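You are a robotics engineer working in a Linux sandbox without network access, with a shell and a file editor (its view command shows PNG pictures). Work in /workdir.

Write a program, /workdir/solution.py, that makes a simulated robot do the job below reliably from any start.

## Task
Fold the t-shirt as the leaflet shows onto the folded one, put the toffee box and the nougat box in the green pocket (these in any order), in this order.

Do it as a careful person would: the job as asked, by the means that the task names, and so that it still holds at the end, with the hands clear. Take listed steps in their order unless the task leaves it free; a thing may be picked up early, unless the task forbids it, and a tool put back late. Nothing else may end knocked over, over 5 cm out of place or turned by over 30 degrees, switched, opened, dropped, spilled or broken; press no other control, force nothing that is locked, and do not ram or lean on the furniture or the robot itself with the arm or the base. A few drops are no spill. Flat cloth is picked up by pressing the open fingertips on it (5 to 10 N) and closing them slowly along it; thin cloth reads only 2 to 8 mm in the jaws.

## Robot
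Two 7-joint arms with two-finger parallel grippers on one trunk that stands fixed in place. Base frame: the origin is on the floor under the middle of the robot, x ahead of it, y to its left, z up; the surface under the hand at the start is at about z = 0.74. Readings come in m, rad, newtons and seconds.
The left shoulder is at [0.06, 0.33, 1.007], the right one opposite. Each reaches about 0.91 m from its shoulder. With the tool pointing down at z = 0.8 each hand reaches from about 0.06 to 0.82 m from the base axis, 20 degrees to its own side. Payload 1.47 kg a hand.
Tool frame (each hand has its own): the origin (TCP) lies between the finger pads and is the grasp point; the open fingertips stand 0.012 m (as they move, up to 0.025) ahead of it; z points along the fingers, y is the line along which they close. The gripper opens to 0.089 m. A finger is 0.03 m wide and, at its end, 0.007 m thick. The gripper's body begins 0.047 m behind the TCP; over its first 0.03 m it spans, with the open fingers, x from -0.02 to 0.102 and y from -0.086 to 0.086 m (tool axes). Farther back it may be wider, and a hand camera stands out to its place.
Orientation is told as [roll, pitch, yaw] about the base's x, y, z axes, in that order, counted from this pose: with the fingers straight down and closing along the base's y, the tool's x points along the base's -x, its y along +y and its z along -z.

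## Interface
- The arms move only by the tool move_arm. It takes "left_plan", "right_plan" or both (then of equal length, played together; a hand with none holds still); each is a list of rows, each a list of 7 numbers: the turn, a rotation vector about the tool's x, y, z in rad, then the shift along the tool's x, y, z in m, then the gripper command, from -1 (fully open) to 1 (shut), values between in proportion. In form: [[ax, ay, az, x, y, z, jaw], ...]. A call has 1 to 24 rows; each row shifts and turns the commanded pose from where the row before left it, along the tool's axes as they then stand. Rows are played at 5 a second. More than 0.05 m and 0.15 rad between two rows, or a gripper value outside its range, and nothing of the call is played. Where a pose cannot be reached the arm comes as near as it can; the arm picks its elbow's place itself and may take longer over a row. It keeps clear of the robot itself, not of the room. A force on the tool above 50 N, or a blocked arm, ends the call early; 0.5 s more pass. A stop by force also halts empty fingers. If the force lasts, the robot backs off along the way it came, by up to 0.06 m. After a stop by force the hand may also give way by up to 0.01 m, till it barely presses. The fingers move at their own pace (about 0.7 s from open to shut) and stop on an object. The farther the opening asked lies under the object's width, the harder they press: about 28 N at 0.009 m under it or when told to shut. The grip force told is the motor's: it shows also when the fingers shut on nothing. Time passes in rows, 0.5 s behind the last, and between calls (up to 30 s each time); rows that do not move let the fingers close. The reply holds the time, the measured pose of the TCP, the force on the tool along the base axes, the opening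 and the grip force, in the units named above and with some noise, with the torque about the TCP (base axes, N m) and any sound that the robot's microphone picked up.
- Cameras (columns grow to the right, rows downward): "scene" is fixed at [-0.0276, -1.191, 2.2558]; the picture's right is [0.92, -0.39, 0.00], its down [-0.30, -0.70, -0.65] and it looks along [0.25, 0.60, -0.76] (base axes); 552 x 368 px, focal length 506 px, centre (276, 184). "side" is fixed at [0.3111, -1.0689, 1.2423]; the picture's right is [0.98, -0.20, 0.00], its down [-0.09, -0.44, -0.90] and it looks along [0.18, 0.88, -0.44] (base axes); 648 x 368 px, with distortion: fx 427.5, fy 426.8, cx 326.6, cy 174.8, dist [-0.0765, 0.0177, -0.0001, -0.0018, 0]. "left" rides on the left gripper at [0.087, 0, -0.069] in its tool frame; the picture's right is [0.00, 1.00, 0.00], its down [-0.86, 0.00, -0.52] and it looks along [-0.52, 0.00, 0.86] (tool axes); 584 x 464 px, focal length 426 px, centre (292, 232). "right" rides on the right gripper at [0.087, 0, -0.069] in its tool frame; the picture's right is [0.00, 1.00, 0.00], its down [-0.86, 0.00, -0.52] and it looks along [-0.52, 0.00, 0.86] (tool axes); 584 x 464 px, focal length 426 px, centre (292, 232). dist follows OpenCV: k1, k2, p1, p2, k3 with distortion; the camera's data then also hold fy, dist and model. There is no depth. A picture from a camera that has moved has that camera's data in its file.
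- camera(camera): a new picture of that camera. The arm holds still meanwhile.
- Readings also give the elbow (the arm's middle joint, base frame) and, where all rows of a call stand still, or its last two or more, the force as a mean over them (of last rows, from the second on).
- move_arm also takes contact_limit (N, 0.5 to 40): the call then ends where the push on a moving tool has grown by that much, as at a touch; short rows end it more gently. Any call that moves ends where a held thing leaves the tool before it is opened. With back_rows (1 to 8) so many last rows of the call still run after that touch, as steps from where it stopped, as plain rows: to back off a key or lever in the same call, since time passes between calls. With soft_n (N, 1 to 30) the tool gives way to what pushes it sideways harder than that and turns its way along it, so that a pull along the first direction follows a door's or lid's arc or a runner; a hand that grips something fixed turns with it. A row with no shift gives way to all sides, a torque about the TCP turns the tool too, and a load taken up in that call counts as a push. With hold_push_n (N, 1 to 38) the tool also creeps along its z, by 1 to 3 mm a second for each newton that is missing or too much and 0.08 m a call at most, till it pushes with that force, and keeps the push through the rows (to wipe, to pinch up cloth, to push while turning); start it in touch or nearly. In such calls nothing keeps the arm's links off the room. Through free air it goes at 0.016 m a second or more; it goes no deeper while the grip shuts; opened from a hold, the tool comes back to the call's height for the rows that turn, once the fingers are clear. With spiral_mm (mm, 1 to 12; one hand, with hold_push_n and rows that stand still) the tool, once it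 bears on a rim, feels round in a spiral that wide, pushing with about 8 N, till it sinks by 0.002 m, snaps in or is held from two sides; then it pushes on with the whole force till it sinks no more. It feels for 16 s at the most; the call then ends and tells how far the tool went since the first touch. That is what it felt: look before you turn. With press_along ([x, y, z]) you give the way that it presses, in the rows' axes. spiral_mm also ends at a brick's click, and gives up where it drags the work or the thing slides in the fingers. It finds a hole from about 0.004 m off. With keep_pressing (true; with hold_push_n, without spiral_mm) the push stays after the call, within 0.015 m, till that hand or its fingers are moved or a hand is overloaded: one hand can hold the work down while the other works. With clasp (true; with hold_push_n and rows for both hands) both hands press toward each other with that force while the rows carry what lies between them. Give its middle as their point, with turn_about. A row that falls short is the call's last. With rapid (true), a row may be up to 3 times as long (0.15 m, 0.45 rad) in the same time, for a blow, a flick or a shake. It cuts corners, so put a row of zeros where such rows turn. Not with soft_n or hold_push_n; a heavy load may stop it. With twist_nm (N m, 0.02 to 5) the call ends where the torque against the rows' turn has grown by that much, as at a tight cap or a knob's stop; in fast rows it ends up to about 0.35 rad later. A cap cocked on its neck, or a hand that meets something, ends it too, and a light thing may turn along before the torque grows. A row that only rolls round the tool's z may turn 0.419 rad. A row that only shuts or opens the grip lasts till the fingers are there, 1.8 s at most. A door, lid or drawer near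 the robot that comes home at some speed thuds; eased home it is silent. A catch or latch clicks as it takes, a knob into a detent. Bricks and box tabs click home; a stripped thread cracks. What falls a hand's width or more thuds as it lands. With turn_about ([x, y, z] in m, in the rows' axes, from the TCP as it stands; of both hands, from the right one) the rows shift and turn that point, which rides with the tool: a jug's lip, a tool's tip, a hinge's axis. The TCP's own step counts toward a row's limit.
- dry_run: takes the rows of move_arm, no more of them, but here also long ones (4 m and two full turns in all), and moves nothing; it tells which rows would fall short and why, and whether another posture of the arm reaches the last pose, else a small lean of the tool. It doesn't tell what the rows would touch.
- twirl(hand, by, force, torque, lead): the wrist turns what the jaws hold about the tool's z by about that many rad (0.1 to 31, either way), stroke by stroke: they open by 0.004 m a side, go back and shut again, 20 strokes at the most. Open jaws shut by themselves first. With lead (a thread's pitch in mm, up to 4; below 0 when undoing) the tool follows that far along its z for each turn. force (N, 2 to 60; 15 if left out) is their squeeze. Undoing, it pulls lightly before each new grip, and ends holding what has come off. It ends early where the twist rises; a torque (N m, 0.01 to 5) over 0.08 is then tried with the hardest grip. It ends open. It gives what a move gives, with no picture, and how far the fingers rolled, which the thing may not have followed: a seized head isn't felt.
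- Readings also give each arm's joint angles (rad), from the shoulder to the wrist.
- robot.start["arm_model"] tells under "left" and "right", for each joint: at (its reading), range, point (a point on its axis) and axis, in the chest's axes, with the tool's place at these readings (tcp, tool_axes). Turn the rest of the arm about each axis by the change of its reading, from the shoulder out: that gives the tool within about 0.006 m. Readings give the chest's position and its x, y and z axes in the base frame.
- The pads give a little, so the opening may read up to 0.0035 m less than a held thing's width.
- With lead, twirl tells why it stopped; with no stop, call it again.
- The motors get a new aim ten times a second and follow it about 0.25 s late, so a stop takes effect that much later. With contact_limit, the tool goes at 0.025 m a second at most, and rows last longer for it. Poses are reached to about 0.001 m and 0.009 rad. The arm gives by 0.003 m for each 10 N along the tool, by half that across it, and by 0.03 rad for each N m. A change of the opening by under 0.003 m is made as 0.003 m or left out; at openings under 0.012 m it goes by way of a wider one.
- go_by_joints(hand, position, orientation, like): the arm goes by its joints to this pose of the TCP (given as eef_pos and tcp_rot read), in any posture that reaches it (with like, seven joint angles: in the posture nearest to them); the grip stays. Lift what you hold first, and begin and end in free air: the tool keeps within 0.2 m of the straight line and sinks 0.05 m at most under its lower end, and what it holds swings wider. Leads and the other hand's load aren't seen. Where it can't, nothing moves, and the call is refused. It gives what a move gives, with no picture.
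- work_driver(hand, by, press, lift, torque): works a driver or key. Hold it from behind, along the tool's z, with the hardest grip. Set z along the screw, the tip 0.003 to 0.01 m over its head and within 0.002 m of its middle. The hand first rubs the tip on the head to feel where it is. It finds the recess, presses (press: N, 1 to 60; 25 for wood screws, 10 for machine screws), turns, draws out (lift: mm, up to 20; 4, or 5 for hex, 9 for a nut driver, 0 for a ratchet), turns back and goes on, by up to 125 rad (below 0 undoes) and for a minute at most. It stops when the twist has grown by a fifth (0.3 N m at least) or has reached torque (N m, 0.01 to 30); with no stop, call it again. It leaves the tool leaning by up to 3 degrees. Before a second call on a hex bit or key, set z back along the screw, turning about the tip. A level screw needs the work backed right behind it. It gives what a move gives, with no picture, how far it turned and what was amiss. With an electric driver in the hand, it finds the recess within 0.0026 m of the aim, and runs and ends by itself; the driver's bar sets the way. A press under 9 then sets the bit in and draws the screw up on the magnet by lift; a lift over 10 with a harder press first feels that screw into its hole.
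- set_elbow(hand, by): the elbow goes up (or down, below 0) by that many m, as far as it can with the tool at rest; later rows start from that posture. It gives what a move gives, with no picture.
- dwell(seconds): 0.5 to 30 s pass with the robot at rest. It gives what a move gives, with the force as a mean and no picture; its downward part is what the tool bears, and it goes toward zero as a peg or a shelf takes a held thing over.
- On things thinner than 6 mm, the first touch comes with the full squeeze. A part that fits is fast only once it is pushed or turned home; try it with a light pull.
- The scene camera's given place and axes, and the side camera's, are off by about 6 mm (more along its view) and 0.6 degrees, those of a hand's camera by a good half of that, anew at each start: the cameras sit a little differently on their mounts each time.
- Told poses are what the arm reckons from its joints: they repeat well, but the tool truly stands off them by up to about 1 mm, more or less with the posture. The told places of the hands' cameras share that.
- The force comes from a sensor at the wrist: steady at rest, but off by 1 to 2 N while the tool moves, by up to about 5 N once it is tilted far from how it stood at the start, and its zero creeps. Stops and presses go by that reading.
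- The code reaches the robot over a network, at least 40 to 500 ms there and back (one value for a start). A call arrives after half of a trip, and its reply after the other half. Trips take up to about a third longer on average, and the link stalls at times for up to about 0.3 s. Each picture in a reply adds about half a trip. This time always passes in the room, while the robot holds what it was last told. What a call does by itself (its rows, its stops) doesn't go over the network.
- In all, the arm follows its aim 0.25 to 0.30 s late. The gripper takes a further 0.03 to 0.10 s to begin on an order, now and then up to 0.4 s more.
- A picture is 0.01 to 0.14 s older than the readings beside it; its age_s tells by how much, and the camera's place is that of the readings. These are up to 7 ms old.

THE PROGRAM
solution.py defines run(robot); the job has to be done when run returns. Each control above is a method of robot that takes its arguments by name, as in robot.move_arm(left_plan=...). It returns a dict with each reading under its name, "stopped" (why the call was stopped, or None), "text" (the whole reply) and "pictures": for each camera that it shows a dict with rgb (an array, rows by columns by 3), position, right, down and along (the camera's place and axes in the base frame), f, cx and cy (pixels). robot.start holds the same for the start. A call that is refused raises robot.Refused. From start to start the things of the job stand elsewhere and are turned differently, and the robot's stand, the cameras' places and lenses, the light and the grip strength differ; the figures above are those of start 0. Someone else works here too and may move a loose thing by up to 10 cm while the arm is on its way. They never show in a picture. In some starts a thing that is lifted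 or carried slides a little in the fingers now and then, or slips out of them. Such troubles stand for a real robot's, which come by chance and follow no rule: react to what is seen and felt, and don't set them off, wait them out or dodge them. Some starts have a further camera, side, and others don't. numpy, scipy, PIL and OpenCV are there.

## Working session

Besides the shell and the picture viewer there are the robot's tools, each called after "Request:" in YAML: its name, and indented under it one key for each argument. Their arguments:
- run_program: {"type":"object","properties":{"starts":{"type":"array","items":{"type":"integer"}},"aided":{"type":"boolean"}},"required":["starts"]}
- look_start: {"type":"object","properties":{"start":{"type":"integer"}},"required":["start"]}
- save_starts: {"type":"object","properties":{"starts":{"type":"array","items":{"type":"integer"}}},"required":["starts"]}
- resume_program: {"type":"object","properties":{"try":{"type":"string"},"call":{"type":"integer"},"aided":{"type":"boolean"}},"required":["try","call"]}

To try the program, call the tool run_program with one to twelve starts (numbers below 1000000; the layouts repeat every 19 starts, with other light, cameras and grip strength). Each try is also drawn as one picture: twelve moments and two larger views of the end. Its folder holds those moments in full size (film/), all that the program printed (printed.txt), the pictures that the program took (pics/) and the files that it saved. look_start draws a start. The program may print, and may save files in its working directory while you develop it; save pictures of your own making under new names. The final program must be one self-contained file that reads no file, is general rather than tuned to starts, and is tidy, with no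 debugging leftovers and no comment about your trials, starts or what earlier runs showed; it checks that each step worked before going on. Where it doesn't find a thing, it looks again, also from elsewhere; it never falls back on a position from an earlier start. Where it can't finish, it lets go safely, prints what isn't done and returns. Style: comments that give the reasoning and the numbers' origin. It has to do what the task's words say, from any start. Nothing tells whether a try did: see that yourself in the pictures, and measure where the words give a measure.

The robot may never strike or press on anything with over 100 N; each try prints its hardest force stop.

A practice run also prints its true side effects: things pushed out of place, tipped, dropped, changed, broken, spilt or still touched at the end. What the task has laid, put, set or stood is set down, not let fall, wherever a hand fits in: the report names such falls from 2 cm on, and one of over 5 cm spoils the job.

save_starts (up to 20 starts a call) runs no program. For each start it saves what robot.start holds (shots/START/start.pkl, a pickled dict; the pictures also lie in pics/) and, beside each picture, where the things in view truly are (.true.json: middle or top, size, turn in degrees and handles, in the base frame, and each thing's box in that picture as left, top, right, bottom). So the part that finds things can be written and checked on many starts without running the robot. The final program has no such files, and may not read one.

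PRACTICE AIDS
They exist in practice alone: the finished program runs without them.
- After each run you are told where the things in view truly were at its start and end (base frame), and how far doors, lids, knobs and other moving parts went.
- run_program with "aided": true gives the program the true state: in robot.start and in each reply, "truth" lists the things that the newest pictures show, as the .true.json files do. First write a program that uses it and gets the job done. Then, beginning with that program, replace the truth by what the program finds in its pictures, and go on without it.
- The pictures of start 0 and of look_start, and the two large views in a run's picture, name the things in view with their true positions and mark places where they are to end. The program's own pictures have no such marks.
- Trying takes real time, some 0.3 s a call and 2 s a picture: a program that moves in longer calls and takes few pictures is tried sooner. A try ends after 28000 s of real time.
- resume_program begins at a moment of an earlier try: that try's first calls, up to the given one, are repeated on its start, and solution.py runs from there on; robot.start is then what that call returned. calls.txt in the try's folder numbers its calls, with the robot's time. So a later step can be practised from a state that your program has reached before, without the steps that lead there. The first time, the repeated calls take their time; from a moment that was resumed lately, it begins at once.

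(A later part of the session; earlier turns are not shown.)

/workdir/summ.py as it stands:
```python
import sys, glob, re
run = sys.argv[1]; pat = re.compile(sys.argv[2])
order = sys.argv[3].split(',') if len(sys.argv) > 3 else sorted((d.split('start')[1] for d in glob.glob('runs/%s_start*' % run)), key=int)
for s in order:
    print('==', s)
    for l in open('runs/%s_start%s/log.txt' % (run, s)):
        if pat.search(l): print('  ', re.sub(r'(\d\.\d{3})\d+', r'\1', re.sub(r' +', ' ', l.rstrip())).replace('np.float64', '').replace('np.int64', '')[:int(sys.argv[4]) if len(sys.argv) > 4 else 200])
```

Request:
run_program:
  starts: [0,13,2,12,3,15,7,9,18,1,14,8]
  aided: true

```text
start 0: the program ran to its end; ended at 306 s after 156 calls; force stops 0; side effects: none; picture: runs/021_start0/film.png
truly, at the start (base frame, m): red t-shirt middle [0.451, -0.03, 0.742], its own corners (two of the hem, then the upper outer ends) [[0.219, 0.137, 0.742], [0.22, -0.196, 0.742], [0.566, -0.282, 0.743], [0.566, 0.223, 0.743]], the middle of its top edge [0.654, -0.03, 0.742], 100% lying open; toffee box middle [0.327, 0.28, 0.751], turned 23.0 degrees; green pocket top [0.54, -0.488, 0.744], turned -84.0 degrees; nougat box middle [0.463, 0.385, 0.75], turned 177.0 degrees; gift tray middle [0.399, -0.501, 0.754], turned -84.0 degrees; folded red t-shirt middle [0.361, -0.504, 0.754], turned -85.0 degrees
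truly, at the end (base frame, m): red t-shirt middle [0.342, -0.51, 0.785], its own corners (two of the hem, then the upper outer ends) [[0.391, -0.468, 0.775], [0.424, -0.555, 0.766], [0.327, -0.503, 0.77], [0.298, -0.443, 0.766]], the middle of its top edge [0.464, -0.501, 0.766], 27% lying open; toffee box middle [0.544, -0.547, 0.755], turned -84.0 degrees; green pocket top [0.538, -0.488, 0.744], turned -84.0 degrees; nougat box middle [0.531, -0.442, 0.754], turned 96.0 degrees; gift tray middle [0.398, -0.502, 0.754], turned -84.0 degrees; folded red t-shirt middle [0.359, -0.505, 0.754], turned -85.0 degrees; folding leaflet middle [0.763, -0.41, 0.873], turned -88.0 degrees

start 13: the program ran to its end; ended at 359 s after 182 calls; force stops 0; side effects: none; picture: runs/021_start13/film.png
truly, at the start (base frame, m): red t-shirt middle [0.551, -0.03, 0.742], its own corners (two of the hem, then the upper outer ends) [[0.319, 0.137, 0.742], [0.32, -0.196, 0.742], [0.666, -0.282, 0.743], [0.666, 0.223, 0.743]], the middle of its top edge [0.754, -0.03, 0.742], 100% lying open; toffee box middle [0.403, 0.303, 0.751], turned -105.0 degrees; green pocket top [0.652, -0.517, 0.744], turned -105.0 degrees; nougat box middle [0.674, 0.319, 0.75], turned -43.0 degrees; folded red t-shirt middle [0.478, -0.471, 0.754], turned -105.0 degrees; gift tray middle [0.515, -0.481, 0.754], turned -105.0 degrees; folding leaflet middle [0.865, -0.456, 0.873], turned -89.0 degrees
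truly, at the end (base frame, m): red t-shirt middle [0.472, -0.455, 0.775], its own corners (two of the hem, then the upper outer ends) [[0.574, -0.438, 0.766], [0.555, -0.51, 0.77], [0.52, -0.4, 0.774], [0.488, -0.534, 0.782]], the middle of its top edge [0.583, -0.504, 0.766], 28% lying open; toffee box middle [0.635, -0.578, 0.755], turned 75.0 degrees; green pocket top [0.652, -0.517, 0.744], turned -105.0 degrees; nougat box middle [0.661, -0.476, 0.754], turned -105.0 degrees; gift tray middle [0.515, -0.482, 0.754], turned -105.0 degrees; folded red t-shirt middle [0.479, -0.475, 0.754], turned -105.0 degrees; folding leaflet middle [0.865, -0.456, 0.873], turned -89.0 degrees

start 2: the program ran to its end; ended at 421 s after 238 calls; force stops 0; side effects: none; picture: runs/021_start2/film.png
truly, at the start (base frame, m): red t-shirt middle [0.425, 0.097, 0.742], its own corners (two of the hem, then the upper outer ends) [[0.195, 0.266, 0.742], [0.192, -0.067, 0.742], [0.537, -0.156, 0.743], [0.542, 0.348, 0.743]], the middle of its top edge [0.628, 0.095, 0.742], 100% lying open; toffee box middle [0.385, 0.421, 0.751], turned 1.0 degrees; green pocket top [0.534, -0.363, 0.744], turned -93.0 degrees; nougat box middle [0.572, 0.394, 0.75], turned 129.0 degrees; gift tray middle [0.393, -0.356, 0.754], turned -93.0 degrees; folded red t-shirt middle [0.355, -0.354, 0.754], turned -93.0 degrees; folding leaflet middle [0.746, -0.304, 0.873], turned -86.0 degrees
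truly, at the end (base frame, m): red t-shirt middle [0.347, -0.352, 0.777], its own corners (two of the hem, then the upper outer ends) [[0.44, -0.32, 0.768], [0.442, -0.381, 0.772], [0.378, -0.311, 0.776], [0.379, -0.417, 0.781]], the middle of its top edge [0.462, -0.366, 0.766], 28% lying open; toffee box middle [0.538, -0.312, 0.755], turned -92.0 degrees; green pocket top [0.537, -0.363, 0.744], turned -93.0 degrees; nougat box middle [0.531, -0.425, 0.754], turned 86.0 degrees; gift tray middle [0.396, -0.356, 0.754], turned -93.0 degrees; folded red t-shirt middle [0.358, -0.353, 0.754], turned -93.0 degrees; folding leaflet middle [0.746, -0.304, 0.873], turned -86.0 degrees

start 12: the program ran to its end; ended at 353 s after 162 calls; force stops 0; side effects: none; picture: runs/021_start12/film.png
truly, at the start (base frame, m): red t-shirt middle [0.501, -0.08, 0.742], its own corners (two of the hem, then the upper outer ends) [[0.27, 0.087, 0.742], [0.27, -0.246, 0.742], [0.616, -0.332, 0.743], [0.616, 0.173, 0.743]], the middle of its top edge [0.704, -0.08, 0.742], 100% lying open; toffee box middle [0.547, 0.208, 0.751], turned 86.0 degrees; green pocket top [0.592, -0.516, 0.744], turned -84.0 degrees; nougat box middle [0.616, 0.3, 0.75], turned 22.0 degrees; folded red t-shirt middle [0.413, -0.534, 0.754], turned -84.0 degrees; gift tray middle [0.451, -0.531, 0.754], turned -84.0 degrees; folding leaflet middle [0.782, -0.491, 0.873], turned -94.0 degrees
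truly, at the end (base frame, m): red t-shirt middle [0.402, -0.527, 0.776], its own corners (two of the hem, then the upper outer ends) [[0.494, -0.457, 0.766], [0.51, -0.554, 0.77], [0.401, -0.479, 0.772], [0.441, -0.577, 0.78]], the middle of its top edge [0.518, -0.517, 0.766], 29% lying open; toffee box middle [0.595, -0.573, 0.755], turned -84.0 degrees; green pocket top [0.591, -0.516, 0.744], turned -84.0 degrees; nougat box middle [0.585, -0.467, 0.754], turned -84.0 degrees; gift tray middle [0.45, -0.531, 0.754], turned -84.0 degrees; folded red t-shirt middle [0.412, -0.534, 0.754], turned -84.0 degrees; folding leaflet middle [0.782, -0.491, 0.873], turned -94.0 degrees

start 3: the program ran to its end; ended at 376 s after 159 calls; force stops 0; side effects: none; picture: runs/021_start3/film.png
truly, at the start (base frame, m): red t-shirt middle [0.501, 0.07, 0.742], its own corners (two of the hem, then the upper outer ends) [[0.269, 0.237, 0.742], [0.27, -0.096, 0.742], [0.616, -0.182, 0.743], [0.616, 0.323, 0.743]], the middle of its top edge [0.704, 0.07, 0.742], 100% lying open; toffee box middle [0.464, 0.47, 0.751], turned -37.0 degrees; green pocket top [0.631, -0.384, 0.744], turned -89.0 degrees; nougat box middle [0.529, 0.359, 0.75], turned -178.0 degrees
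truly, at the end (base frame, m): red t-shirt middle [0.444, -0.385, 0.777], its own corners (two of the hem, then the upper outer ends) [[0.526, -0.339, 0.766], [0.539, -0.408, 0.77], [0.462, -0.338, 0.773], [0.48, -0.442, 0.781]], the middle of its top edge [0.558, -0.387, 0.766], 27% lying open; toffee box middle [0.63, -0.339, 0.755], turned -88.0 degrees; green pocket top [0.633, -0.384, 0.744], turned -89.0 degrees; nougat box middle [0.633, -0.448, 0.754], turned 91.0 degrees; gift tray middle [0.491, -0.387, 0.754], turned -89.0 degrees; folded red t-shirt middle [0.453, -0.388, 0.754], turned -89.0 degrees; folding leaflet middle [0.807, -0.383, 0.873], turned -92.0 degrees

start 15: the program ran to its end; ended at 375 s after 204 calls; force stops 0; side effects: none; picture: runs/021_start15/film.png
truly, at the start (base frame, m): red t-shirt middle [0.451, -0.08, 0.742], its own corners (two of the hem, then the upper outer ends) [[0.22, 0.087, 0.742], [0.22, -0.246, 0.742], [0.566, -0.332, 0.743], [0.566, 0.173, 0.743]], the middle of its top edge [0.654, -0.08, 0.742], 100% lying open; toffee box middle [0.43, 0.218, 0.751], turned -171.0 degrees; green pocket top [0.55, -0.513, 0.744], turned -95.0 degrees; nougat box middle [0.343, 0.15, 0.75], turned -100.0 degrees; folded red t-shirt middle [0.371, -0.495, 0.754], turned -96.0 degrees; gift tray middle [0.409, -0.5, 0.754], turned -95.0 degrees; folding leaflet middle [0.764, -0.446, 0.873], turned -86.0 degrees
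truly, at the end (base frame, m): red t-shirt middle [0.356, -0.505, 0.784], its own corners (two of the hem, then the upper outer ends) [[0.424, -0.498, 0.774], [0.45, -0.552, 0.766], [0.336, -0.477, 0.769], [0.4, -0.552, 0.797]], the middle of its top edge [0.475, -0.507, 0.766], 25% lying open; toffee box middle [0.548, -0.567, 0.755], turned 85.0 degrees; green pocket top [0.553, -0.514, 0.744], turned -95.0 degrees; nougat box middle [0.343, 0.15, 0.75], turned -100.0 degrees; gift tray middle [0.412, -0.501, 0.754], turned -95.0 degrees; folded red t-shirt middle [0.374, -0.497, 0.754], turned -96.0 degrees; folding leaflet middle [0.764, -0.446, 0.873], turned -86.0 degrees
a box would not go into the pocket

start 7: the program ran to its end; ended at 375 s after 159 calls; force stops 0; side effects: none; picture: runs/021_start7/film.png
truly, at the start (base frame, m): red t-shirt middle [0.516, -0.004, 0.742], its own corners (two of the hem, then the upper outer ends) [[0.285, 0.164, 0.742], [0.284, -0.169, 0.742], [0.63, -0.257, 0.743], [0.632, 0.248, 0.743]], the middle of its top edge [0.719, -0.005, 0.742], 100% lying open; toffee box middle [0.4, 0.322, 0.751], turned -11.0 degrees; green pocket top [0.611, -0.52, 0.744], turned -98.0 degrees; nougat box middle [0.648, 0.279, 0.75], turned 157.0 degrees
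truly, at the end (base frame, m): red t-shirt middle [0.429, -0.482, 0.777], its own corners (two of the hem, then the upper outer ends) [[0.512, -0.455, 0.766], [0.519, -0.535, 0.769], [0.448, -0.432, 0.783], [0.456, -0.544, 0.781]], the middle of its top edge [0.543, -0.503, 0.766], 27% lying open; toffee box middle [0.601, -0.577, 0.755], turned -99.0 degrees; green pocket top [0.611, -0.52, 0.744], turned -98.0 degrees; nougat box middle [0.616, -0.472, 0.754], turned 82.0 degrees; gift tray middle [0.471, -0.499, 0.754], turned -98.0 degrees; folded red t-shirt middle [0.433, -0.493, 0.754], turned -99.0 degrees; folding leaflet middle [0.789, -0.455, 0.873], turned -90.0 degrees

start 9: the program ran to its end; ended at 305 s after 148 calls; force stops 0; side effects: none; picture: runs/021_start9/film.png
truly, at the start (base frame, m): red t-shirt middle [0.434, 0.046, 0.742], its own corners (two of the hem, then the upper outer ends) [[0.205, 0.217, 0.742], [0.2, -0.116, 0.742], [0.545, -0.208, 0.743], [0.553, 0.296, 0.743]], the middle of its top edge [0.637, 0.043, 0.742], 100% lying open; toffee box middle [0.304, 0.283, 0.751], turned -48.0 degrees; green pocket top [0.574, -0.419, 0.744], turned -95.0 degrees; nougat box middle [0.425, 0.348, 0.75], turned 63.0 degrees; folded red t-shirt middle [0.395, -0.403, 0.754], turned -95.0 degrees; gift tray middle [0.433, -0.407, 0.754], turned -95.0 degrees; folding leaflet middle [0.763, -0.392, 0.873], turned -87.0 degrees
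truly, at the end (base frame, m): red t-shirt middle [0.385, -0.403, 0.778], its own corners (two of the hem, then the upper outer ends) [[0.449, -0.356, 0.766], [0.449, -0.474, 0.766], [0.403, -0.343, 0.775], [0.412, -0.46, 0.79]], the middle of its top edge [0.493, -0.415, 0.766], 26% lying open; toffee box middle [0.566, -0.475, 0.755], turned -95.0 degrees; green pocket top [0.574, -0.419, 0.744], turned -95.0 degrees; nougat box middle [0.576, -0.367, 0.754], turned -95.0 degrees; gift tray middle [0.433, -0.408, 0.754], turned -95.0 degrees; folded red t-shirt middle [0.395, -0.404, 0.754], turned -95.0 degrees; folding leaflet middle [0.763, -0.392, 0.873], turned -87.0 degrees

start 18: the program ran to its end; ended at 379 s after 179 calls; force stops 0; side effects: none; picture: runs/021_start18/film.png
truly, at the start (base frame, m): red t-shirt middle [0.605, 0.106, 0.742], its own corners (two of the hem, then the upper outer ends) [[0.367, 0.264, 0.742], [0.38, -0.069, 0.742], [0.729, -0.141, 0.743], [0.71, 0.363, 0.743]], the middle of its top edge [0.808, 0.114, 0.742], 100% lying open; toffee box middle [0.58, 0.473, 0.751], turned -167.0 degrees; green pocket top [0.695, -0.339, 0.744], turned -89.0 degrees; nougat box middle [0.516, 0.333, 0.75], turned 28.0 degrees; folded red t-shirt middle [0.515, -0.342, 0.754], turned -89.0 degrees; gift tray middle [0.553, -0.342, 0.754], turned -89.0 degrees
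truly, at the end (base frame, m): red t-shirt middle [0.512, -0.343, 0.779], its own corners (two of the hem, then the upper outer ends) [[0.585, -0.303, 0.766], [0.587, -0.381, 0.766], [0.533, -0.286, 0.78], [0.543, -0.411, 0.79]], the middle of its top edge [0.613, -0.331, 0.769], 23% lying open; toffee box middle [0.692, -0.291, 0.755], turned 92.0 degrees; green pocket top [0.693, -0.339, 0.744], turned -89.0 degrees; nougat box middle [0.693, -0.4, 0.754], turned -89.0 degrees; gift tray middle [0.552, -0.342, 0.754], turned -89.0 degrees; folded red t-shirt middle [0.513, -0.342, 0.754], turned -89.0 degrees; folding leaflet middle [0.89, -0.376, 0.873], turned -100.0 degrees

start 1: the program ran to its end; ended at 462 s after 184 calls; force stops 0; side effects: none; picture: runs/021_start1/film.png
truly, at the start (base frame, m): red t-shirt middle [0.601, 0.12, 0.742], its own corners (two of the hem, then the upper outer ends) [[0.369, 0.287, 0.742], [0.37, -0.046, 0.742], [0.716, -0.132, 0.743], [0.716, 0.373, 0.743]], the middle of its top edge [0.804, 0.12, 0.742], 100% lying open; toffee box middle [0.58, 0.372, 0.751], turned -148.0 degrees; green pocket top [0.708, -0.336, 0.744], turned -84.0 degrees; nougat box middle [0.741, 0.452, 0.75], turned 68.0 degrees; folded red t-shirt middle [0.529, -0.355, 0.754], turned -84.0 degrees; gift tray middle [0.567, -0.351, 0.754], turned -84.0 degrees
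truly, at the end (base frame, m): red t-shirt middle [0.525, -0.355, 0.778], its own corners (two of the hem, then the upper outer ends) [[0.625, -0.318, 0.768], [0.631, -0.378, 0.769], [0.546, -0.296, 0.777], [0.559, -0.418, 0.78]], the middle of its top edge [0.631, -0.341, 0.767], 26% lying open; toffee box middle [0.712, -0.394, 0.755], turned 97.0 degrees; green pocket top [0.707, -0.335, 0.744], turned -83.0 degrees; nougat box middle [0.7, -0.289, 0.754], turned -84.0 degrees; gift tray middle [0.566, -0.351, 0.754], turned -83.0 degrees; folded red t-shirt middle [0.529, -0.355, 0.754], turned -84.0 degrees; folding leaflet middle [0.901, -0.328, 0.873], turned -89.0 degrees

start 14: the program ran to its end; ended at 390 s after 198 calls; force stops 1, the hardest at 56 N; side effects: none; picture: runs/021_start14/film.png
truly, at the start (base frame, m): red t-shirt middle [0.451, 0.02, 0.742], its own corners (two of the hem, then the upper outer ends) [[0.219, 0.187, 0.742], [0.22, -0.146, 0.742], [0.566, -0.232, 0.743], [0.566, 0.273, 0.743]], the middle of its top edge [0.654, 0.02, 0.742], 100% lying open; toffee box middle [0.268, 0.323, 0.751], turned -149.0 degrees; green pocket top [0.568, -0.384, 0.744], turned -92.0 degrees; nougat box middle [0.661, 0.258, 0.75], turned 41.0 degrees; folded red t-shirt middle [0.388, -0.376, 0.754], turned -93.0 degrees; gift tray middle [0.427, -0.378, 0.754], turned -92.0 degrees; folding leaflet middle [0.764, -0.372, 0.873], turned -87.0 degrees
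truly, at the end (base frame, m): red t-shirt middle [0.381, -0.379, 0.778], its own corners (two of the hem, then the upper outer ends) [[0.479, -0.341, 0.769], [0.449, -0.408, 0.766], [0.404, -0.321, 0.775], [0.411, -0.441, 0.79]], the middle of its top edge [0.493, -0.388, 0.766], 26% lying open; toffee box middle [0.568, -0.443, 0.755], turned 87.0 degrees; green pocket top [0.57, -0.383, 0.744], turned -92.0 degrees; nougat box middle [0.569, -0.335, 0.754], turned -92.0 degrees; gift tray middle [0.429, -0.379, 0.754], turned -92.0 degrees; folded red t-shirt middle [0.391, -0.377, 0.754], turned -92.0 degrees; folding leaflet middle [0.764, -0.372, 0.873], turned -87.0 degrees

start 8: the program ran to its end; ended at 296 s after 146 calls; force stops 0; side effects: none; picture: runs/021_start8/film.png
truly, at the start (base frame, m): red t-shirt middle [0.501, -0.08, 0.742], its own corners (two of the hem, then the upper outer ends) [[0.27, 0.087, 0.742], [0.27, -0.246, 0.742], [0.616, -0.332, 0.743], [0.616, 0.173, 0.743]], the middle of its top edge [0.704, -0.08, 0.742], 100% lying open; toffee box middle [0.46, 0.259, 0.751], turned 146.0 degrees; green pocket top [0.603, -0.516, 0.744], turned -96.0 degrees; nougat box middle [0.471, 0.164, 0.75], turned 0.0 degrees; folded red t-shirt middle [0.424, -0.496, 0.754], turned -97.0 degrees; gift tray middle [0.462, -0.501, 0.754], turned -96.0 degrees
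truly, at the end (base frame, m): red t-shirt middle [0.414, -0.483, 0.778], its own corners (two of the hem, then the upper outer ends) [[0.498, -0.461, 0.766], [0.502, -0.523, 0.771], [0.453, -0.44, 0.78], [0.447, -0.548, 0.78]], the middle of its top edge [0.531, -0.494, 0.766], 28% lying open; toffee box middle [0.608, -0.468, 0.755], turned 84.0 degrees; green pocket top [0.604, -0.517, 0.744], turned -97.0 degrees; nougat box middle [0.593, -0.574, 0.754], turned -96.0 degrees; gift tray middle [0.463, -0.5, 0.754], turned -97.0 degrees; folded red t-shirt middle [0.425, -0.495, 0.754], turned -97.0 degrees; folding leaflet middle [0.788, -0.53, 0.873], turned -95.0 degrees
```

```bash
cd /workdir && python3 snaps.py 021 final 0.78 0.19 370 && python3 summ.py 021 'variant|MISHAP|TROUBLE|^lay|TRUTH final' 0,13,2,12,3,15,7,9,18,1,14,8 200
```

```text
== 0
   variant {'sleeve': (0.038, 0.03, 0, 25, -20, 0.0, 0.014, 0.05), 'fin': (0.04, 0.03, 0.07, 18, 35), 'flip': (0.036, 0.026, 0.12)}
   lay 0.025 {'left': 40, 'right': 35} [-0. 0.]
   TRUTH final top 0.818 mid [0.344, -0.509, 0.785] [ 0.392 -0.468 0.776 0.426 -0.555 0.766 0.329 -0.502 0.77 0.3 -0.442 0.766] [0.465, -0.501, 0.766]
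   MISHAP the arm was stopped in row 9 (left hand): the held thing left the tool; the commanded pose is now the measured one
== 13
   variant {'sleeve': (0.038, 0.03, 0.01, 25, -20, -0.006, 0.014, 0.05), 'fin': (0.04, 0.03, 0.08, 18, 45), 'flip': (0.036, 0.026, 0.12)}
   lay 0.025 {'left': 50, 'right': 45} [-0.024 0.087]
   TRUTH final top 0.799 mid [0.473, -0.456, 0.776] [ 0.575 -0.438 0.766 0.555 -0.511 0.77 0.52 -0.4 0.774 0.488 -0.535 0.783] [0.583, -0.505, 0.766]
   MISHAP the grip missed the box
   MISHAP the arm was stopped in row 11 (left hand): the held thing left the tool; the commanded pose is now the measured one
   MISHAP the arm was stopped in row 10 (left hand): the held thing left the tool; the commanded pose is now the measured one
   MISHAP the arm was stopped in row 12 (right hand): the held thing left the tool; the commanded pose is now the measured one
== 2
   variant {'sleeve': (0.038, 0.03, 0, 25, -20, -0.006, 0.01, 0.03), 'fin': (0.044, 0.033, 0.07, 18, 45), 'flip': (0.036, 0.026, 0.12)}
   lay 0.028 {'left': 35, 'right': 45} [-0. 0.]
   TRUTH final top 0.8 mid [0.345, -0.353, 0.777] [ 0.438 -0.321 0.767 0.44 -0.382 0.772 0.376 -0.312 0.776 0.378 -0.418 0.783] [0.461, -0.367, 0.766]
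   MISHAP the arm was stopped in row 12 (left hand): the held thing left the tool; the commanded pose is now the measured one
   MISHAP the arm was stopped in row 11 (right hand): the held thing left the tool; the commanded pose is now the measured one
   MISHAP the grip missed the box
   MISHAP the box is no longer there
   MISHAP the box is no longer there
   MISHAP the box is no longer there
   MISHAP the box is no longer there
   MISHAP the box is no longer there
   MISHAP the box is no longer there
== 12
   variant {'sleeve': (0.038, 0.03, 0.015, 25, -25, 0.0, 0.01, 0.05), 'fin': (0.04, 0.03, 0.07, 18, 35), 'flip': (0.036, 0.026, 0.12)}
   lay 0.025 {'left': 50, 'right': 35} [-0.012 0.016]
   TRUTH final top 0.8 mid [0.403, -0.527, 0.776] [ 0.496 -0.457 0.766 0.512 -0.555 0.769 0.402 -0.479 0.773 0.444 -0.577 0.78 ] [0.52, -0.518, 0.766]
== 3
   variant {'sleeve': (0.038, 0.03, 0, 25, -20, 0.0, 0.014, 0.05), 'fin': (0.04, 0.03, 0.08, 18, 45), 'flip': (0.036, 0.026, 0.12)}
   lay 0.025 {'left': 35, 'right': 45} [-0. 0.]
   TRUTH final top 0.796 mid [0.444, -0.386, 0.778] [ 0.525 -0.339 0.766 0.535 -0.408 0.771 0.461 -0.34 0.774 0.481 -0.442 0.781] [0.557, -0.388, 0.766]
== 15
   variant {'sleeve': (0.038, 0.03, 0.01, 25, -20, -0.006, 0.014, 0.05), 'fin': (0.044, 0.033, 0.07, 18, 45), 'flip': (0.036, 0.026, 0.12)}
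   lay 0.028 {'left': 50, 'right': 45} [-0.002 0.005]
   TRUTH final top 0.82 mid [0.355, -0.503, 0.785] [ 0.421 -0.495 0.774 0.447 -0.551 0.766 0.334 -0.476 0.769 0.399 -0.551 0.796] [0.475, -0.506, 0.766]
   MISHAP the arm was stopped in row 9 (right hand): the held thing left the tool; the commanded pose is now the measured one
   MISHAP the arm was stopped in row 10 (right hand): the held thing left the tool; the commanded pose is now the measured one
   MISHAP the box is no longer there
   MISHAP the grip missed the box
   MISHAP the box is no longer there
   MISHAP the box is no longer there
   MISHAP the box is no longer there
   MISHAP the box is no longer there
   MISHAP the box is no longer there
   MISHAP the box is no longer there
   MISHAP the box is no longer there
   TROUBLE a box would not go into the pocket
== 7
   variant {'sleeve': (0.038, 0.03, 0, 25, -20, -0.006, 0.01, 0.03), 'fin': (0.04, 0.03, 0.07, 18, 35), 'flip': (0.036, 0.026, 0.105)}
   lay 0.026 {'left': 50, 'right': 35} [-0.016 0.042]
   TRUTH final top 0.799 mid [0.43, -0.482, 0.778] [ 0.507 -0.452 0.766 0.518 -0.537 0.769 0.449 -0.432 0.783 0.457 -0.544 0.782] [0.544, -0.505, 0.766]
== 9
   variant {'sleeve': (0.038, 0.03, 0.015, 25, -25, 0.0, 0.01, 0.05), 'fin': (0.04, 0.03, 0.08, 18, 45), 'flip': (0.036, 0.026, 0.105)}
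   lay 0.025 {'left': 35, 'right': 45} [-0. 0.]
   TRUTH final top 0.803 mid [0.387, -0.401, 0.779] [ 0.449 -0.356 0.766 0.446 -0.471 0.766 0.406 -0.342 0.776 0.414 -0.458 0.791] [0.495, -0.415, 0.766]
== 18
   variant {'sleeve': (0.038, 0.03, 0, 25, -20, 0.0, 0.014, 0.05), 'fin': (0.044, 0.033, 0.07, 18, 45), 'flip': (0.036, 0.026, 0.105)}
   lay 0.027 {'left': 35, 'right': 45} [-0. 0.]
   TRUTH final top 0.806 mid [0.514, -0.343, 0.779] [ 0.587 -0.303 0.766 0.588 -0.381 0.766 0.535 -0.286 0.78 0.545 -0.411 0.79 ] [0.615, -0.331, 0.769]
   MISHAP the grip missed the box
== 1
   variant {'sleeve': (0.038, 0.03, 0.01, 25, -20, -0.006, 0.014, 0.05), 'fin': (0.04, 0.03, 0.07, 18, 35), 'flip': (0.036, 0.026, 0.105)}
   lay 0.025 {'left': 35, 'right': 35} [-0. 0.]
   TRUTH final top 0.806 mid [0.527, -0.355, 0.778] [ 0.625 -0.318 0.768 0.63 -0.378 0.769 0.548 -0.296 0.778 0.561 -0.417 0.781] [0.633, -0.343, 0.767]
   MISHAP the grip missed the box
== 14
   variant {'sleeve': (0.038, 0.03, 0, 25, -20, -0.006, 0.01, 0.03), 'fin': (0.04, 0.03, 0.08, 18, 45), 'flip': (0.036, 0.026, 0.105)}
   MISHAP the arm was short of its aim
   MISHAP a hand has no hold on the cloth
   lay 0.025 {'left': 35, 'right': 45} [-0. 0.]
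   TRUTH final top 0.802 mid [0.38, -0.378, 0.779] [ 0.477 -0.34 0.769 0.445 -0.407 0.766 0.403 -0.321 0.776 0.41 -0.44 0.793] [0.493, -0.387, 0.766]
== 8
   variant {'sleeve': (0.038, 0.03, 0.015, 25, -25, 0.0, 0.01, 0.05), 'fin': (0.044, 0.033, 0.07, 18, 45), 'flip': (0.036, 0.026, 0.105)}
   lay 0.028 {'left': 50, 'right': 45} [-0.016 0.031]
   TRUTH final top 0.806 mid [0.415, -0.484, 0.778] [ 0.496 -0.459 0.766 0.501 -0.525 0.77 0.453 -0.44 0.779 0.448 -0.549 0.781] [0.532, -0.494, 0.766]
```

View /workdir/v/a.png

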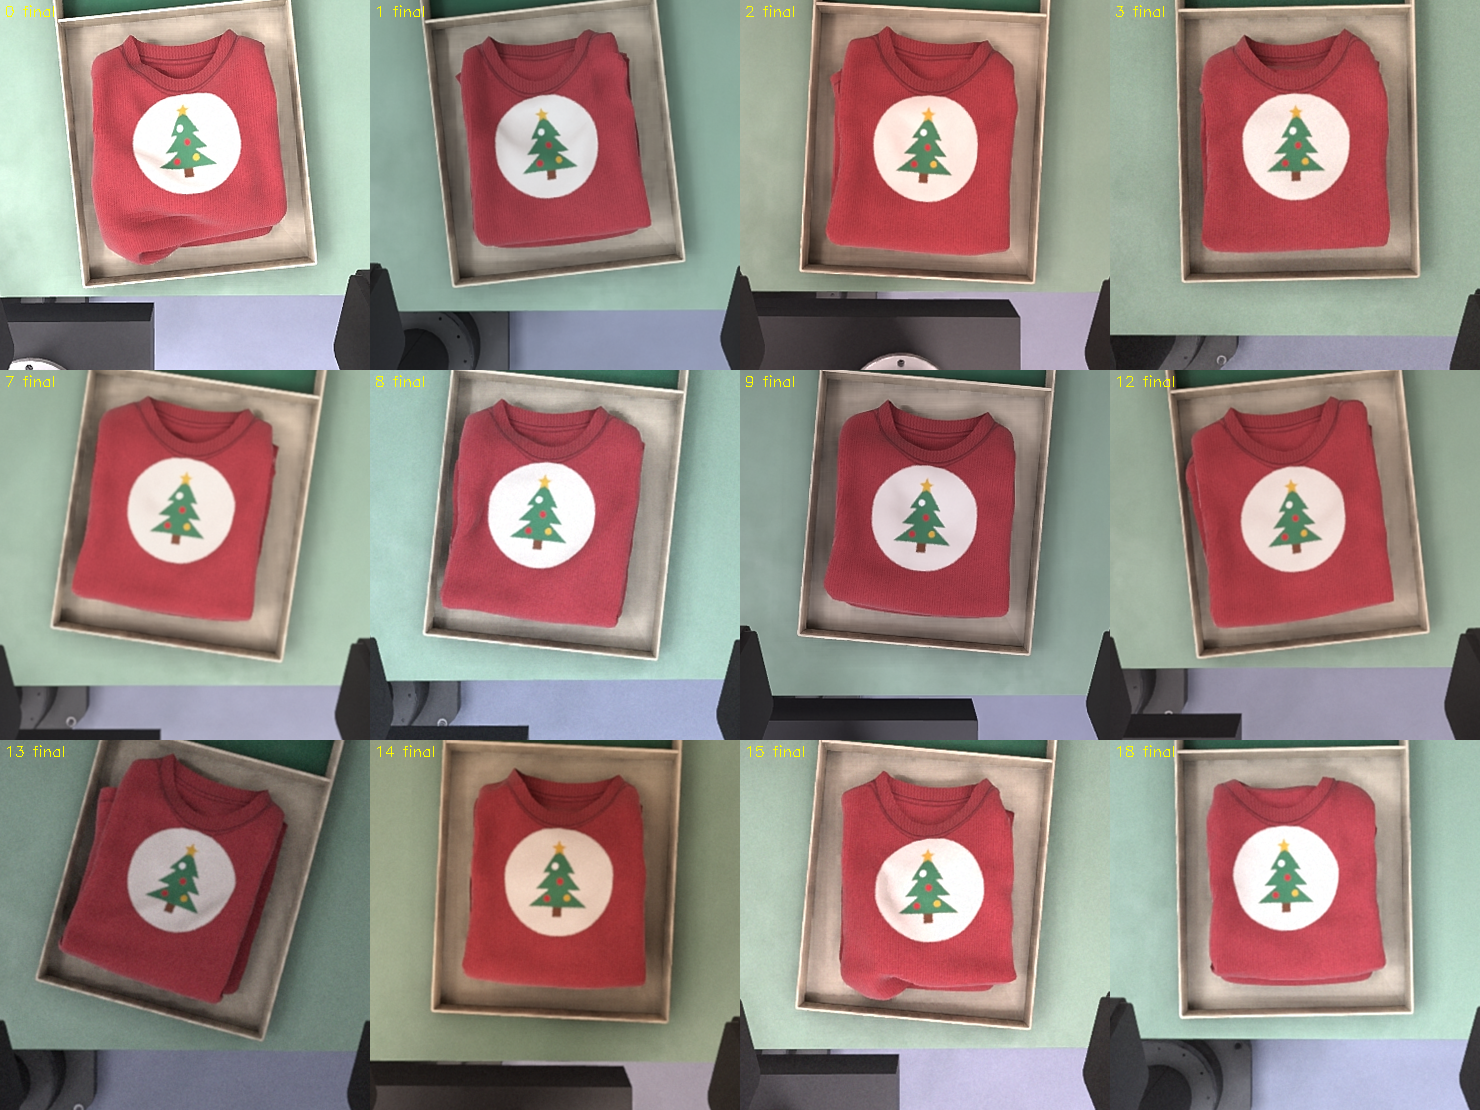

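```bash
cd /workdir && mkdir -p old/r021 && cp src/*.py old/r021/ && python3 snaps.py 021 flipped 0.76 0.19 370 && python3 summ.py 021 '^packet|TRUTH (flipped|lifted)' 0,15,9,18,14,3 170
```

```text
== 0
   packet -0.8 [ 0.551 -0.044] w 0.192 maxw 0.197 maxl 0.223 logo None
   packet 176.5 [ 0.485 -0.031] w 0.191 maxw 0.197 maxl 0.222 logo None
   packet -2.4 [ 0.485 -0.031] w 0.192 maxw 0.196 maxl 0.220 logo None
   TRUTH flipped top 0.778 mid [0.311, -0.027, 0.754] [ 0.36 -0.003 0.742 0.403 -0.078 0.747 0.327 0.022 0.751 0.344 -0.078 0.767] [0.418, -0.035, 0.742]
   packet 6.4 [ 0.361 -0.501] w 0.176 maxw 0.180 maxl 0.219 logo [ 0.345 -0.502]
   packet -1.2 [ 0.32 -0.021] w 0.193 maxw 0.198 maxl 0.221 logo [ 0.314 -0.018]
   TRUTH lifted top 0.961 mid [0.329, -0.036, 0.874] [ 0.423 -0.101 0.752 0.394 -0.094 0.906 0.343 -0.045 0.832 0.353 0.044 0.806] [0.411, -0.031, 0.917]
   packet 3.5 [ 0.356 -0.502] w 0.192 maxw 0.199 maxl 0.236 logo [ 0.361 -0.503]
== 15
   packet -1.2 [ 0.553 -0.101] w 0.179 maxw 0.184 maxl 0.222 logo None
   packet 174.0 [ 0.489 -0.094] w 0.181 maxw 0.187 maxl 0.226 logo None
   packet -6.1 [ 0.489 -0.094] w 0.181 maxw 0.187 maxl 0.226 logo None
   TRUTH flipped top 0.776 mid [0.315, -0.077, 0.754] [ 0.413 -0.075 0.745 0.41 -0.122 0.744 0.338 -0.025 0.75 0.342 -0.14 0.765] [0.419, -0.093, 0.742]
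   packet -4.8 [ 0.373 -0.493] w 0.177 maxw 0.181 maxl 0.220 logo [ 0.358 -0.491]
   packet -7.9 [ 0.326 -0.076] w 0.183 maxw 0.187 maxl 0.216 logo [ 0.317 -0.074]
   TRUTH lifted top 0.955 mid [0.328, -0.1, 0.877] [ 0.417 -0.193 0.743 0.401 -0.14 0.9 0.367 -0.091 0.83 0.332 -0.136 0.935] [0.415, -0.092, 0.936]
   packet -0.0 [ 0.374 -0.497] w 0.177 maxw 0.181 maxl 0.236 logo [ 0.37 -0.5 ]
== 9
   packet -2.4 [0.54 0. ] w 0.181 maxw 0.184 maxl 0.221 logo None
   packet 174.1 [0.489 0.005] w 0.179 maxw 0.184 maxl 0.220 logo None
   packet -6.0 [0.489 0.005] w 0.179 maxw 0.184 maxl 0.220 logo None
   TRUTH flipped top 0.779 mid [0.299, 0.024, 0.754] [ 0.345 0.053 0.741 0.325 -0.032 0.741 0.322 0.083 0.752 0.323 -0.035 0.772] [0.404, 0.003, 0.742]
   packet -4.4 [ 0.398 -0.403] w 0.175 maxw 0.180 maxl 0.218 logo [ 0.382 -0.401]
   packet -6.9 [0.313 0.023] w 0.183 maxw 0.190 maxl 0.218 logo [0.305 0.024]
   TRUTH lifted top 0.944 mid [0.304, 0.024, 0.896] [ 0.372 0.067 0.874 0.355 -0.047 0.876 0.313 0.078 0.917 0.315 -0.03 0.925] [0.396, 0.008, 0.9]
   packet -3.6 [ 0.401 -0.402] w 0.183 maxw 0.192 maxl 0.218 logo [ 0.393 -0.402]
== 18
   packet -0.8 [0.702 0.057] w 0.174 maxw 0.179 maxl 0.216 logo None
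   packet -1.6 [ 0.577 -0.017] w 0.174 maxw 0.179 maxl 0.216 logo None
   packet 178.8 [ 0.482 -0.023] w 0.174 maxw 0.179 maxl 0.217 logo None
   packet -1.2 [ 0.482 -0.023] w 0.174 maxw 0.179 maxl 0.217 logo None
   TRUTH flipped top 0.786 mid [0.459, -0.014, 0.755] [ 0.531 0.003 0.742 0.529 -0.048 0.745 0.483 0.043 0.757 0.485 -0.089 0.767] [0.548, -0.004, 0.744]
   packet 1.2 [ 0.511 -0.348] w 0.174 maxw 0.180 maxl 0.215 logo [ 0.497 -0.347]
   packet -2.4 [ 0.46 -0.019] w 0.175 maxw 0.179 maxl 0.199 logo [ 0.466 -0.01 ]
   TRUTH lifted top 0.946 mid [0.456, -0.015, 0.898] [ 0.535 0.02 0.877 0.529 -0.059 0.882 0.473 0.036 0.914 0.476 -0.081 0.921] [0.552, -0.007, 0.897]
   packet 2.4 [ 0.516 -0.347] w 0.173 maxw 0.181 maxl 0.214 logo [ 0.52 -0.339]
== 14
   packet -2.0 [ 0.55 -0.019] w 0.182 maxw 0.184 maxl 0.219 logo None
   packet 180.4 [ 0.481 -0.014] w 0.180 maxw 0.183 maxl 0.221 logo None
   packet -0.4 [ 0.482 -0.014] w 0.180 maxw 0.182 maxl 0.221 logo None
   packet 172.1 [ 0.269 -0.035] w 0.178 maxw 0.184 maxl 0.231 logo None
   packet -1.6 [ 0.268 -0.035] w 0.174 maxw 0.187 maxl 0.240 logo None
   TRUTH flipped top 0.777 mid [0.268, -0.029, 0.754] [ 0.364 -0.014 0.744 0.323 -0.059 0.741 0.307 0.022 0.751 0.281 -0.103 0.771] [0.374, -0.066, 0.742]
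   packet -2.0 [ 0.386 -0.374] w 0.178 maxw 0.182 maxl 0.222 logo [ 0.371 -0.372]
   packet -16.1 [ 0.277 -0.031] w 0.180 maxw 0.186 maxl 0.228 logo [ 0.275 -0.029]
   TRUTH lifted top 0.954 mid [0.276, -0.036, 0.903] [ 0.358 -0.008 0.904 0.325 -0.079 0.893 0.294 0.01 0.928 0.271 -0.096 0.938] [0.36, -0.063, 0.91]
   packet -1.2 [ 0.391 -0.377] w 0.182 maxw 0.190 maxl 0.226 logo [ 0.389 -0.377]
== 3
   packet -1.2 [0.592 0.025] w 0.185 maxw 0.190 maxl 0.222 logo None
   packet 181.2 [0.476 0.034] w 0.184 maxw 0.186 maxl 0.225 logo None
   packet 0.4 [0.476 0.034] w 0.185 maxw 0.187 maxl 0.224 logo None
   TRUTH flipped top 0.775 mid [0.36, 0.028, 0.754] [ 0.447 0.057 0.744 0.451 -0.004 0.747 0.382 0.079 0.749 0.392 -0.034 0.764] [0.475, 0.017, 0.742]
   packet 1.6 [ 0.448 -0.384] w 0.178 maxw 0.184 maxl 0.221 logo [ 0.432 -0.383]
   packet -3.2 [0.368 0.031] w 0.188 maxw 0.194 maxl 0.229 logo [0.363 0.031]
   TRUTH lifted top 0.956 mid [0.368, 0.028, 0.904] [ 0.448 0.07 0.906 0.442 -0.011 0.901 0.377 0.073 0.91 0.382 -0.028 0.936] [0.459, 0.021, 0.914]
   packet 0.8 [ 0.452 -0.382] w 0.192 maxw 0.195 maxl 0.228 logo [ 0.448 -0.383]
```

View /workdir/v/a.png

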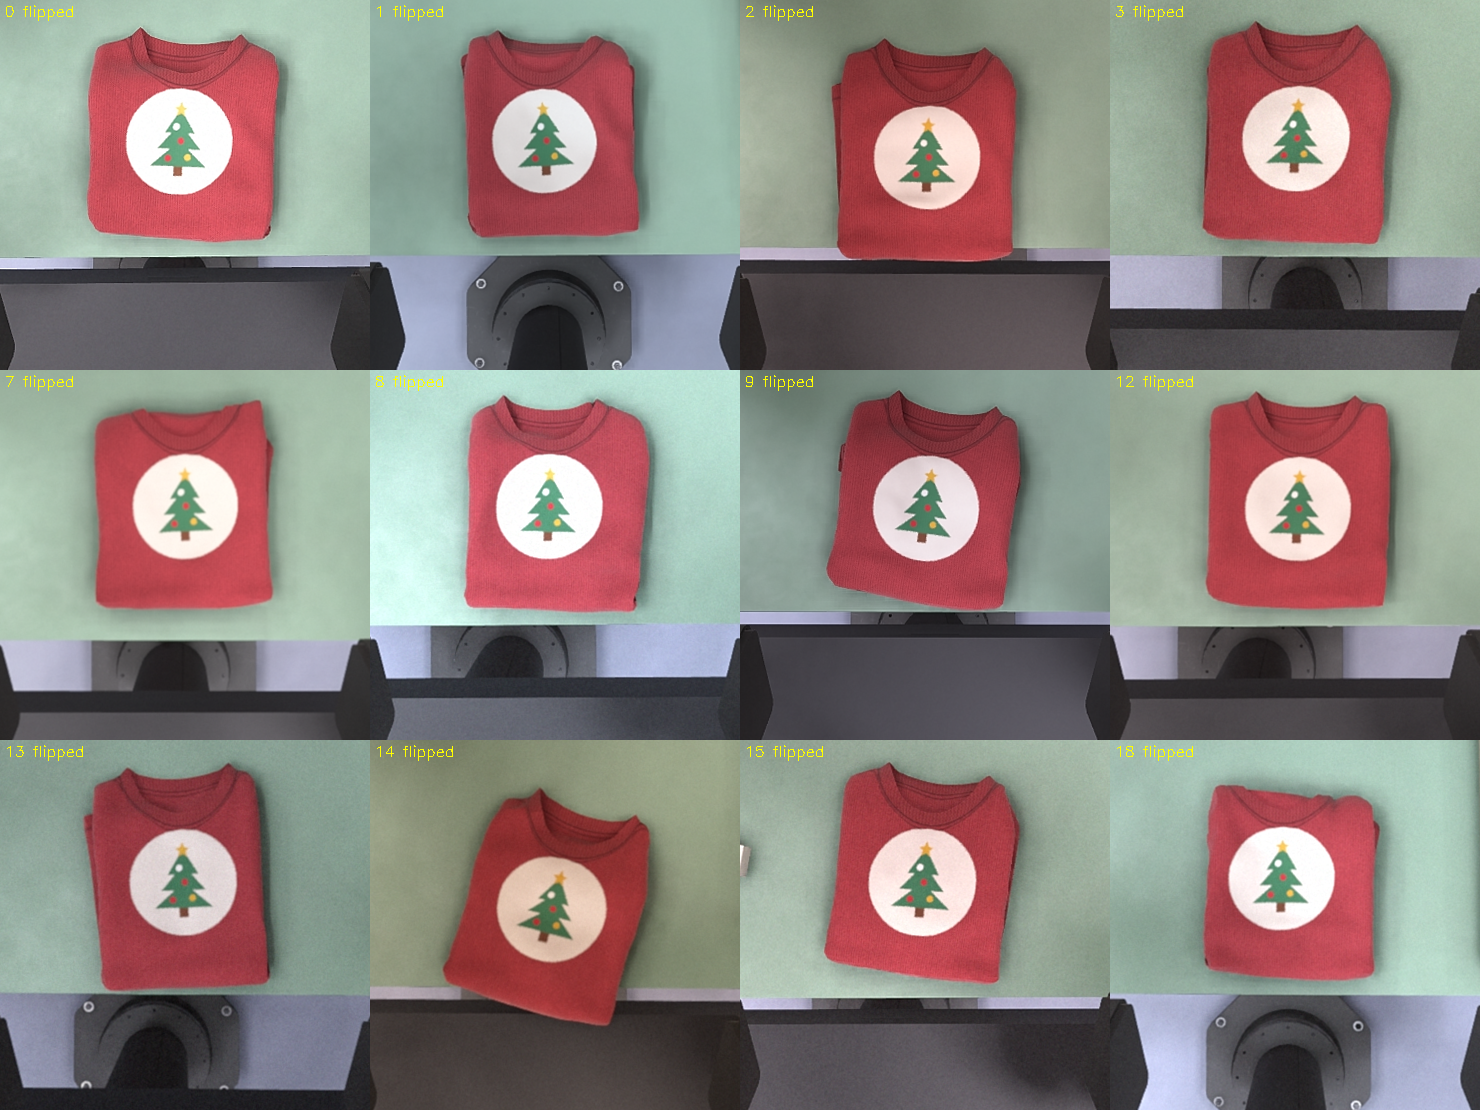

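```bash
cd /workdir && for s in 0 13 2 12 3 15 7 9 18 1 14 8; do echo "== $s $(grep -E 'pinch:[0-9]+<onto_pile' runs/021_start$s/log.txt | tail -2 | sed -E 's/.* ([lr]) t [0-9.]+ (\[[^]]*\]).* F (\[[^]]*\]) gap ([0-9.]+).*/\1 \2 gap \4/' | tr '\n' ' ') | $(grep -E '^onto_pile' runs/021_start$s/log.txt | sed -n '3,8p' | sed -E 's/.* gap ([0-9.]+).*/\1/' | tr '\n' ' ')"; done; python3 summ.py 021 'TRUTH lifted' 0,13,2,12,3,15,7,9,18,1,14,8 170 | grep -v ==
```

```text
== 0 l [0.363 0.049 0.751] gap 0.0067 r [ 0.36  -0.092  0.747] gap 0.0084  | 0.0036 0.0077 0.0036 0.0077 0.0036 0.0077 
== 13 l [ 0.444 -0.002  0.748] gap 0.0077 r [ 0.453 -0.128  0.747] gap 0.0083  | 0.0067 0.0067 0.0067 0.0067 0.0067 0.0067 
== 2 l [0.34  0.117 0.747] gap 0.0081 r [ 0.341 -0.014  0.747] gap 0.0073  | 0.0073 0.0065 0.0073 0.0065 0.0073 0.0065 
== 12 l [ 0.419 -0.021  0.746] gap 0.0075 r [ 0.413 -0.154  0.747] gap 0.0082  | 0.0068 0.0071 0.0068 0.0071 0.0068 0.0071 
== 3 l [0.407 0.097 0.747] gap 0.0059 r [ 0.4   -0.039  0.747] gap 0.0073  | 0.004 0.0048 0.004 0.0048 0.004 0.0048 
== 15 l [ 0.373 -0.018  0.746] gap 0.0073 r [ 0.355 -0.142  0.747] gap 0.0073  | 0.0066 0.0066 0.0066 0.0066 0.0066 0.0066 
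== 7 l [0.423 0.04  0.749] gap 0.0081 r [ 0.423 -0.088  0.747] gap 0.0081  | 0.0073 0.0076 0.0073 0.0076 0.0073 0.0076 
== 9 l [0.352 0.088 0.75 ] gap 0.0061 r [ 0.335 -0.046  0.751] gap 0.0077  | 0.0056 0.0064 0.0056 0.0064 0.0056 0.0064 
== 18 l [0.493 0.037 0.749] gap 0.0099 r [ 0.49  -0.078  0.747] gap 0.0075  | 0.0092 0.0071 0.0092 0.0071 0.0092 0.0071 
== 1 l [0.509 0.047 0.747] gap 0.0071 r [ 0.509 -0.075  0.748] gap 0.0068  | 0.0065 0.0065 0.0065 0.0065 0.0065 0.0065 
== 14 l [0.329 0.022 0.747] gap 0.0084 r [ 0.293 -0.101  0.75 ] gap 0.0081  | 0.0072 0.0069 0.0072 0.0069 0.0072 0.0069 
== 8 l [ 0.411 -0.057  0.748] gap 0.0076 r [ 0.407 -0.184  0.748] gap 0.0067  | 0.0071 0.0061 0.0071 0.0061 0.0071 0.0061 
   TRUTH lifted top 0.961 mid [0.329, -0.036, 0.874] [ 0.423 -0.101 0.752 0.394 -0.094 0.906 0.343 -0.045 0.832 0.353 0.044 0.806] [0.411, -0.031, 0.917]
   TRUTH lifted top 0.959 mid [0.416, -0.065, 0.906] [ 0.486 -0.021 0.921 0.494 -0.091 0.923 0.417 -0.005 0.943 0.435 -0.129 0.943] [0.511, -0.067, 0.927]
   TRUTH lifted top 0.97 mid [0.301, 0.052, 0.911] [ 0.367 0.092 0.932 0.371 0.026 0.934 0.309 0.092 0.94 0.309 -0.008 0.951] [0.39, 0.043, 0.932]
   TRUTH lifted top 0.966 mid [0.374, -0.094, 0.906] [ 0.462 -0.038 0.915 0.457 -0.14 0.925 0.381 -0.052 0.908 0.387 -0.143 0.939] [0.47, -0.1, 0.928]
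   TRUTH lifted top 0.956 mid [0.368, 0.028, 0.904] [ 0.448 0.07 0.906 0.442 -0.011 0.901 0.377 0.073 0.91 0.382 -0.028 0.936] [0.459, 0.021, 0.914]
   TRUTH lifted top 0.955 mid [0.328, -0.1, 0.877] [ 0.417 -0.193 0.743 0.401 -0.14 0.9 0.367 -0.091 0.83 0.332 -0.136 0.935] [0.415, -0.092, 0.936]
   TRUTH lifted top 0.955 mid [0.386, -0.028, 0.903] [ 0.454 0.01 0.908 0.465 -0.072 0.911 0.383 0.019 0.927 0.407 -0.083 0.933] [0.486, -0.03, 0.916]
   TRUTH lifted top 0.944 mid [0.304, 0.024, 0.896] [ 0.372 0.067 0.874 0.355 -0.047 0.876 0.313 0.078 0.917 0.315 -0.03 0.925] [0.396, 0.008, 0.9]
   TRUTH lifted top 0.946 mid [0.456, -0.015, 0.898] [ 0.535 0.02 0.877 0.529 -0.059 0.882 0.473 0.036 0.914 0.476 -0.081 0.921] [0.552, -0.007, 0.897]
   TRUTH lifted top 0.956 mid [0.472, -0.011, 0.902] [ 0.558 0.017 0.912 0.558 -0.047 0.91 0.483 0.042 0.927 0.483 -0.072 0.932] [0.564, -0.011, 0.915]
   TRUTH lifted top 0.954 mid [0.276, -0.036, 0.903] [ 0.358 -0.008 0.904 0.325 -0.079 0.893 0.294 0.01 0.928 0.271 -0.096 0.938] [0.36, -0.063, 0.91]
   TRUTH lifted top 0.958 mid [0.368, -0.115, 0.904] [ 0.437 -0.085 0.91 0.437 -0.151 0.914 0.387 -0.076 0.931 0.384 -0.172 0.936] [0.466, -0.116, 0.917]
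```

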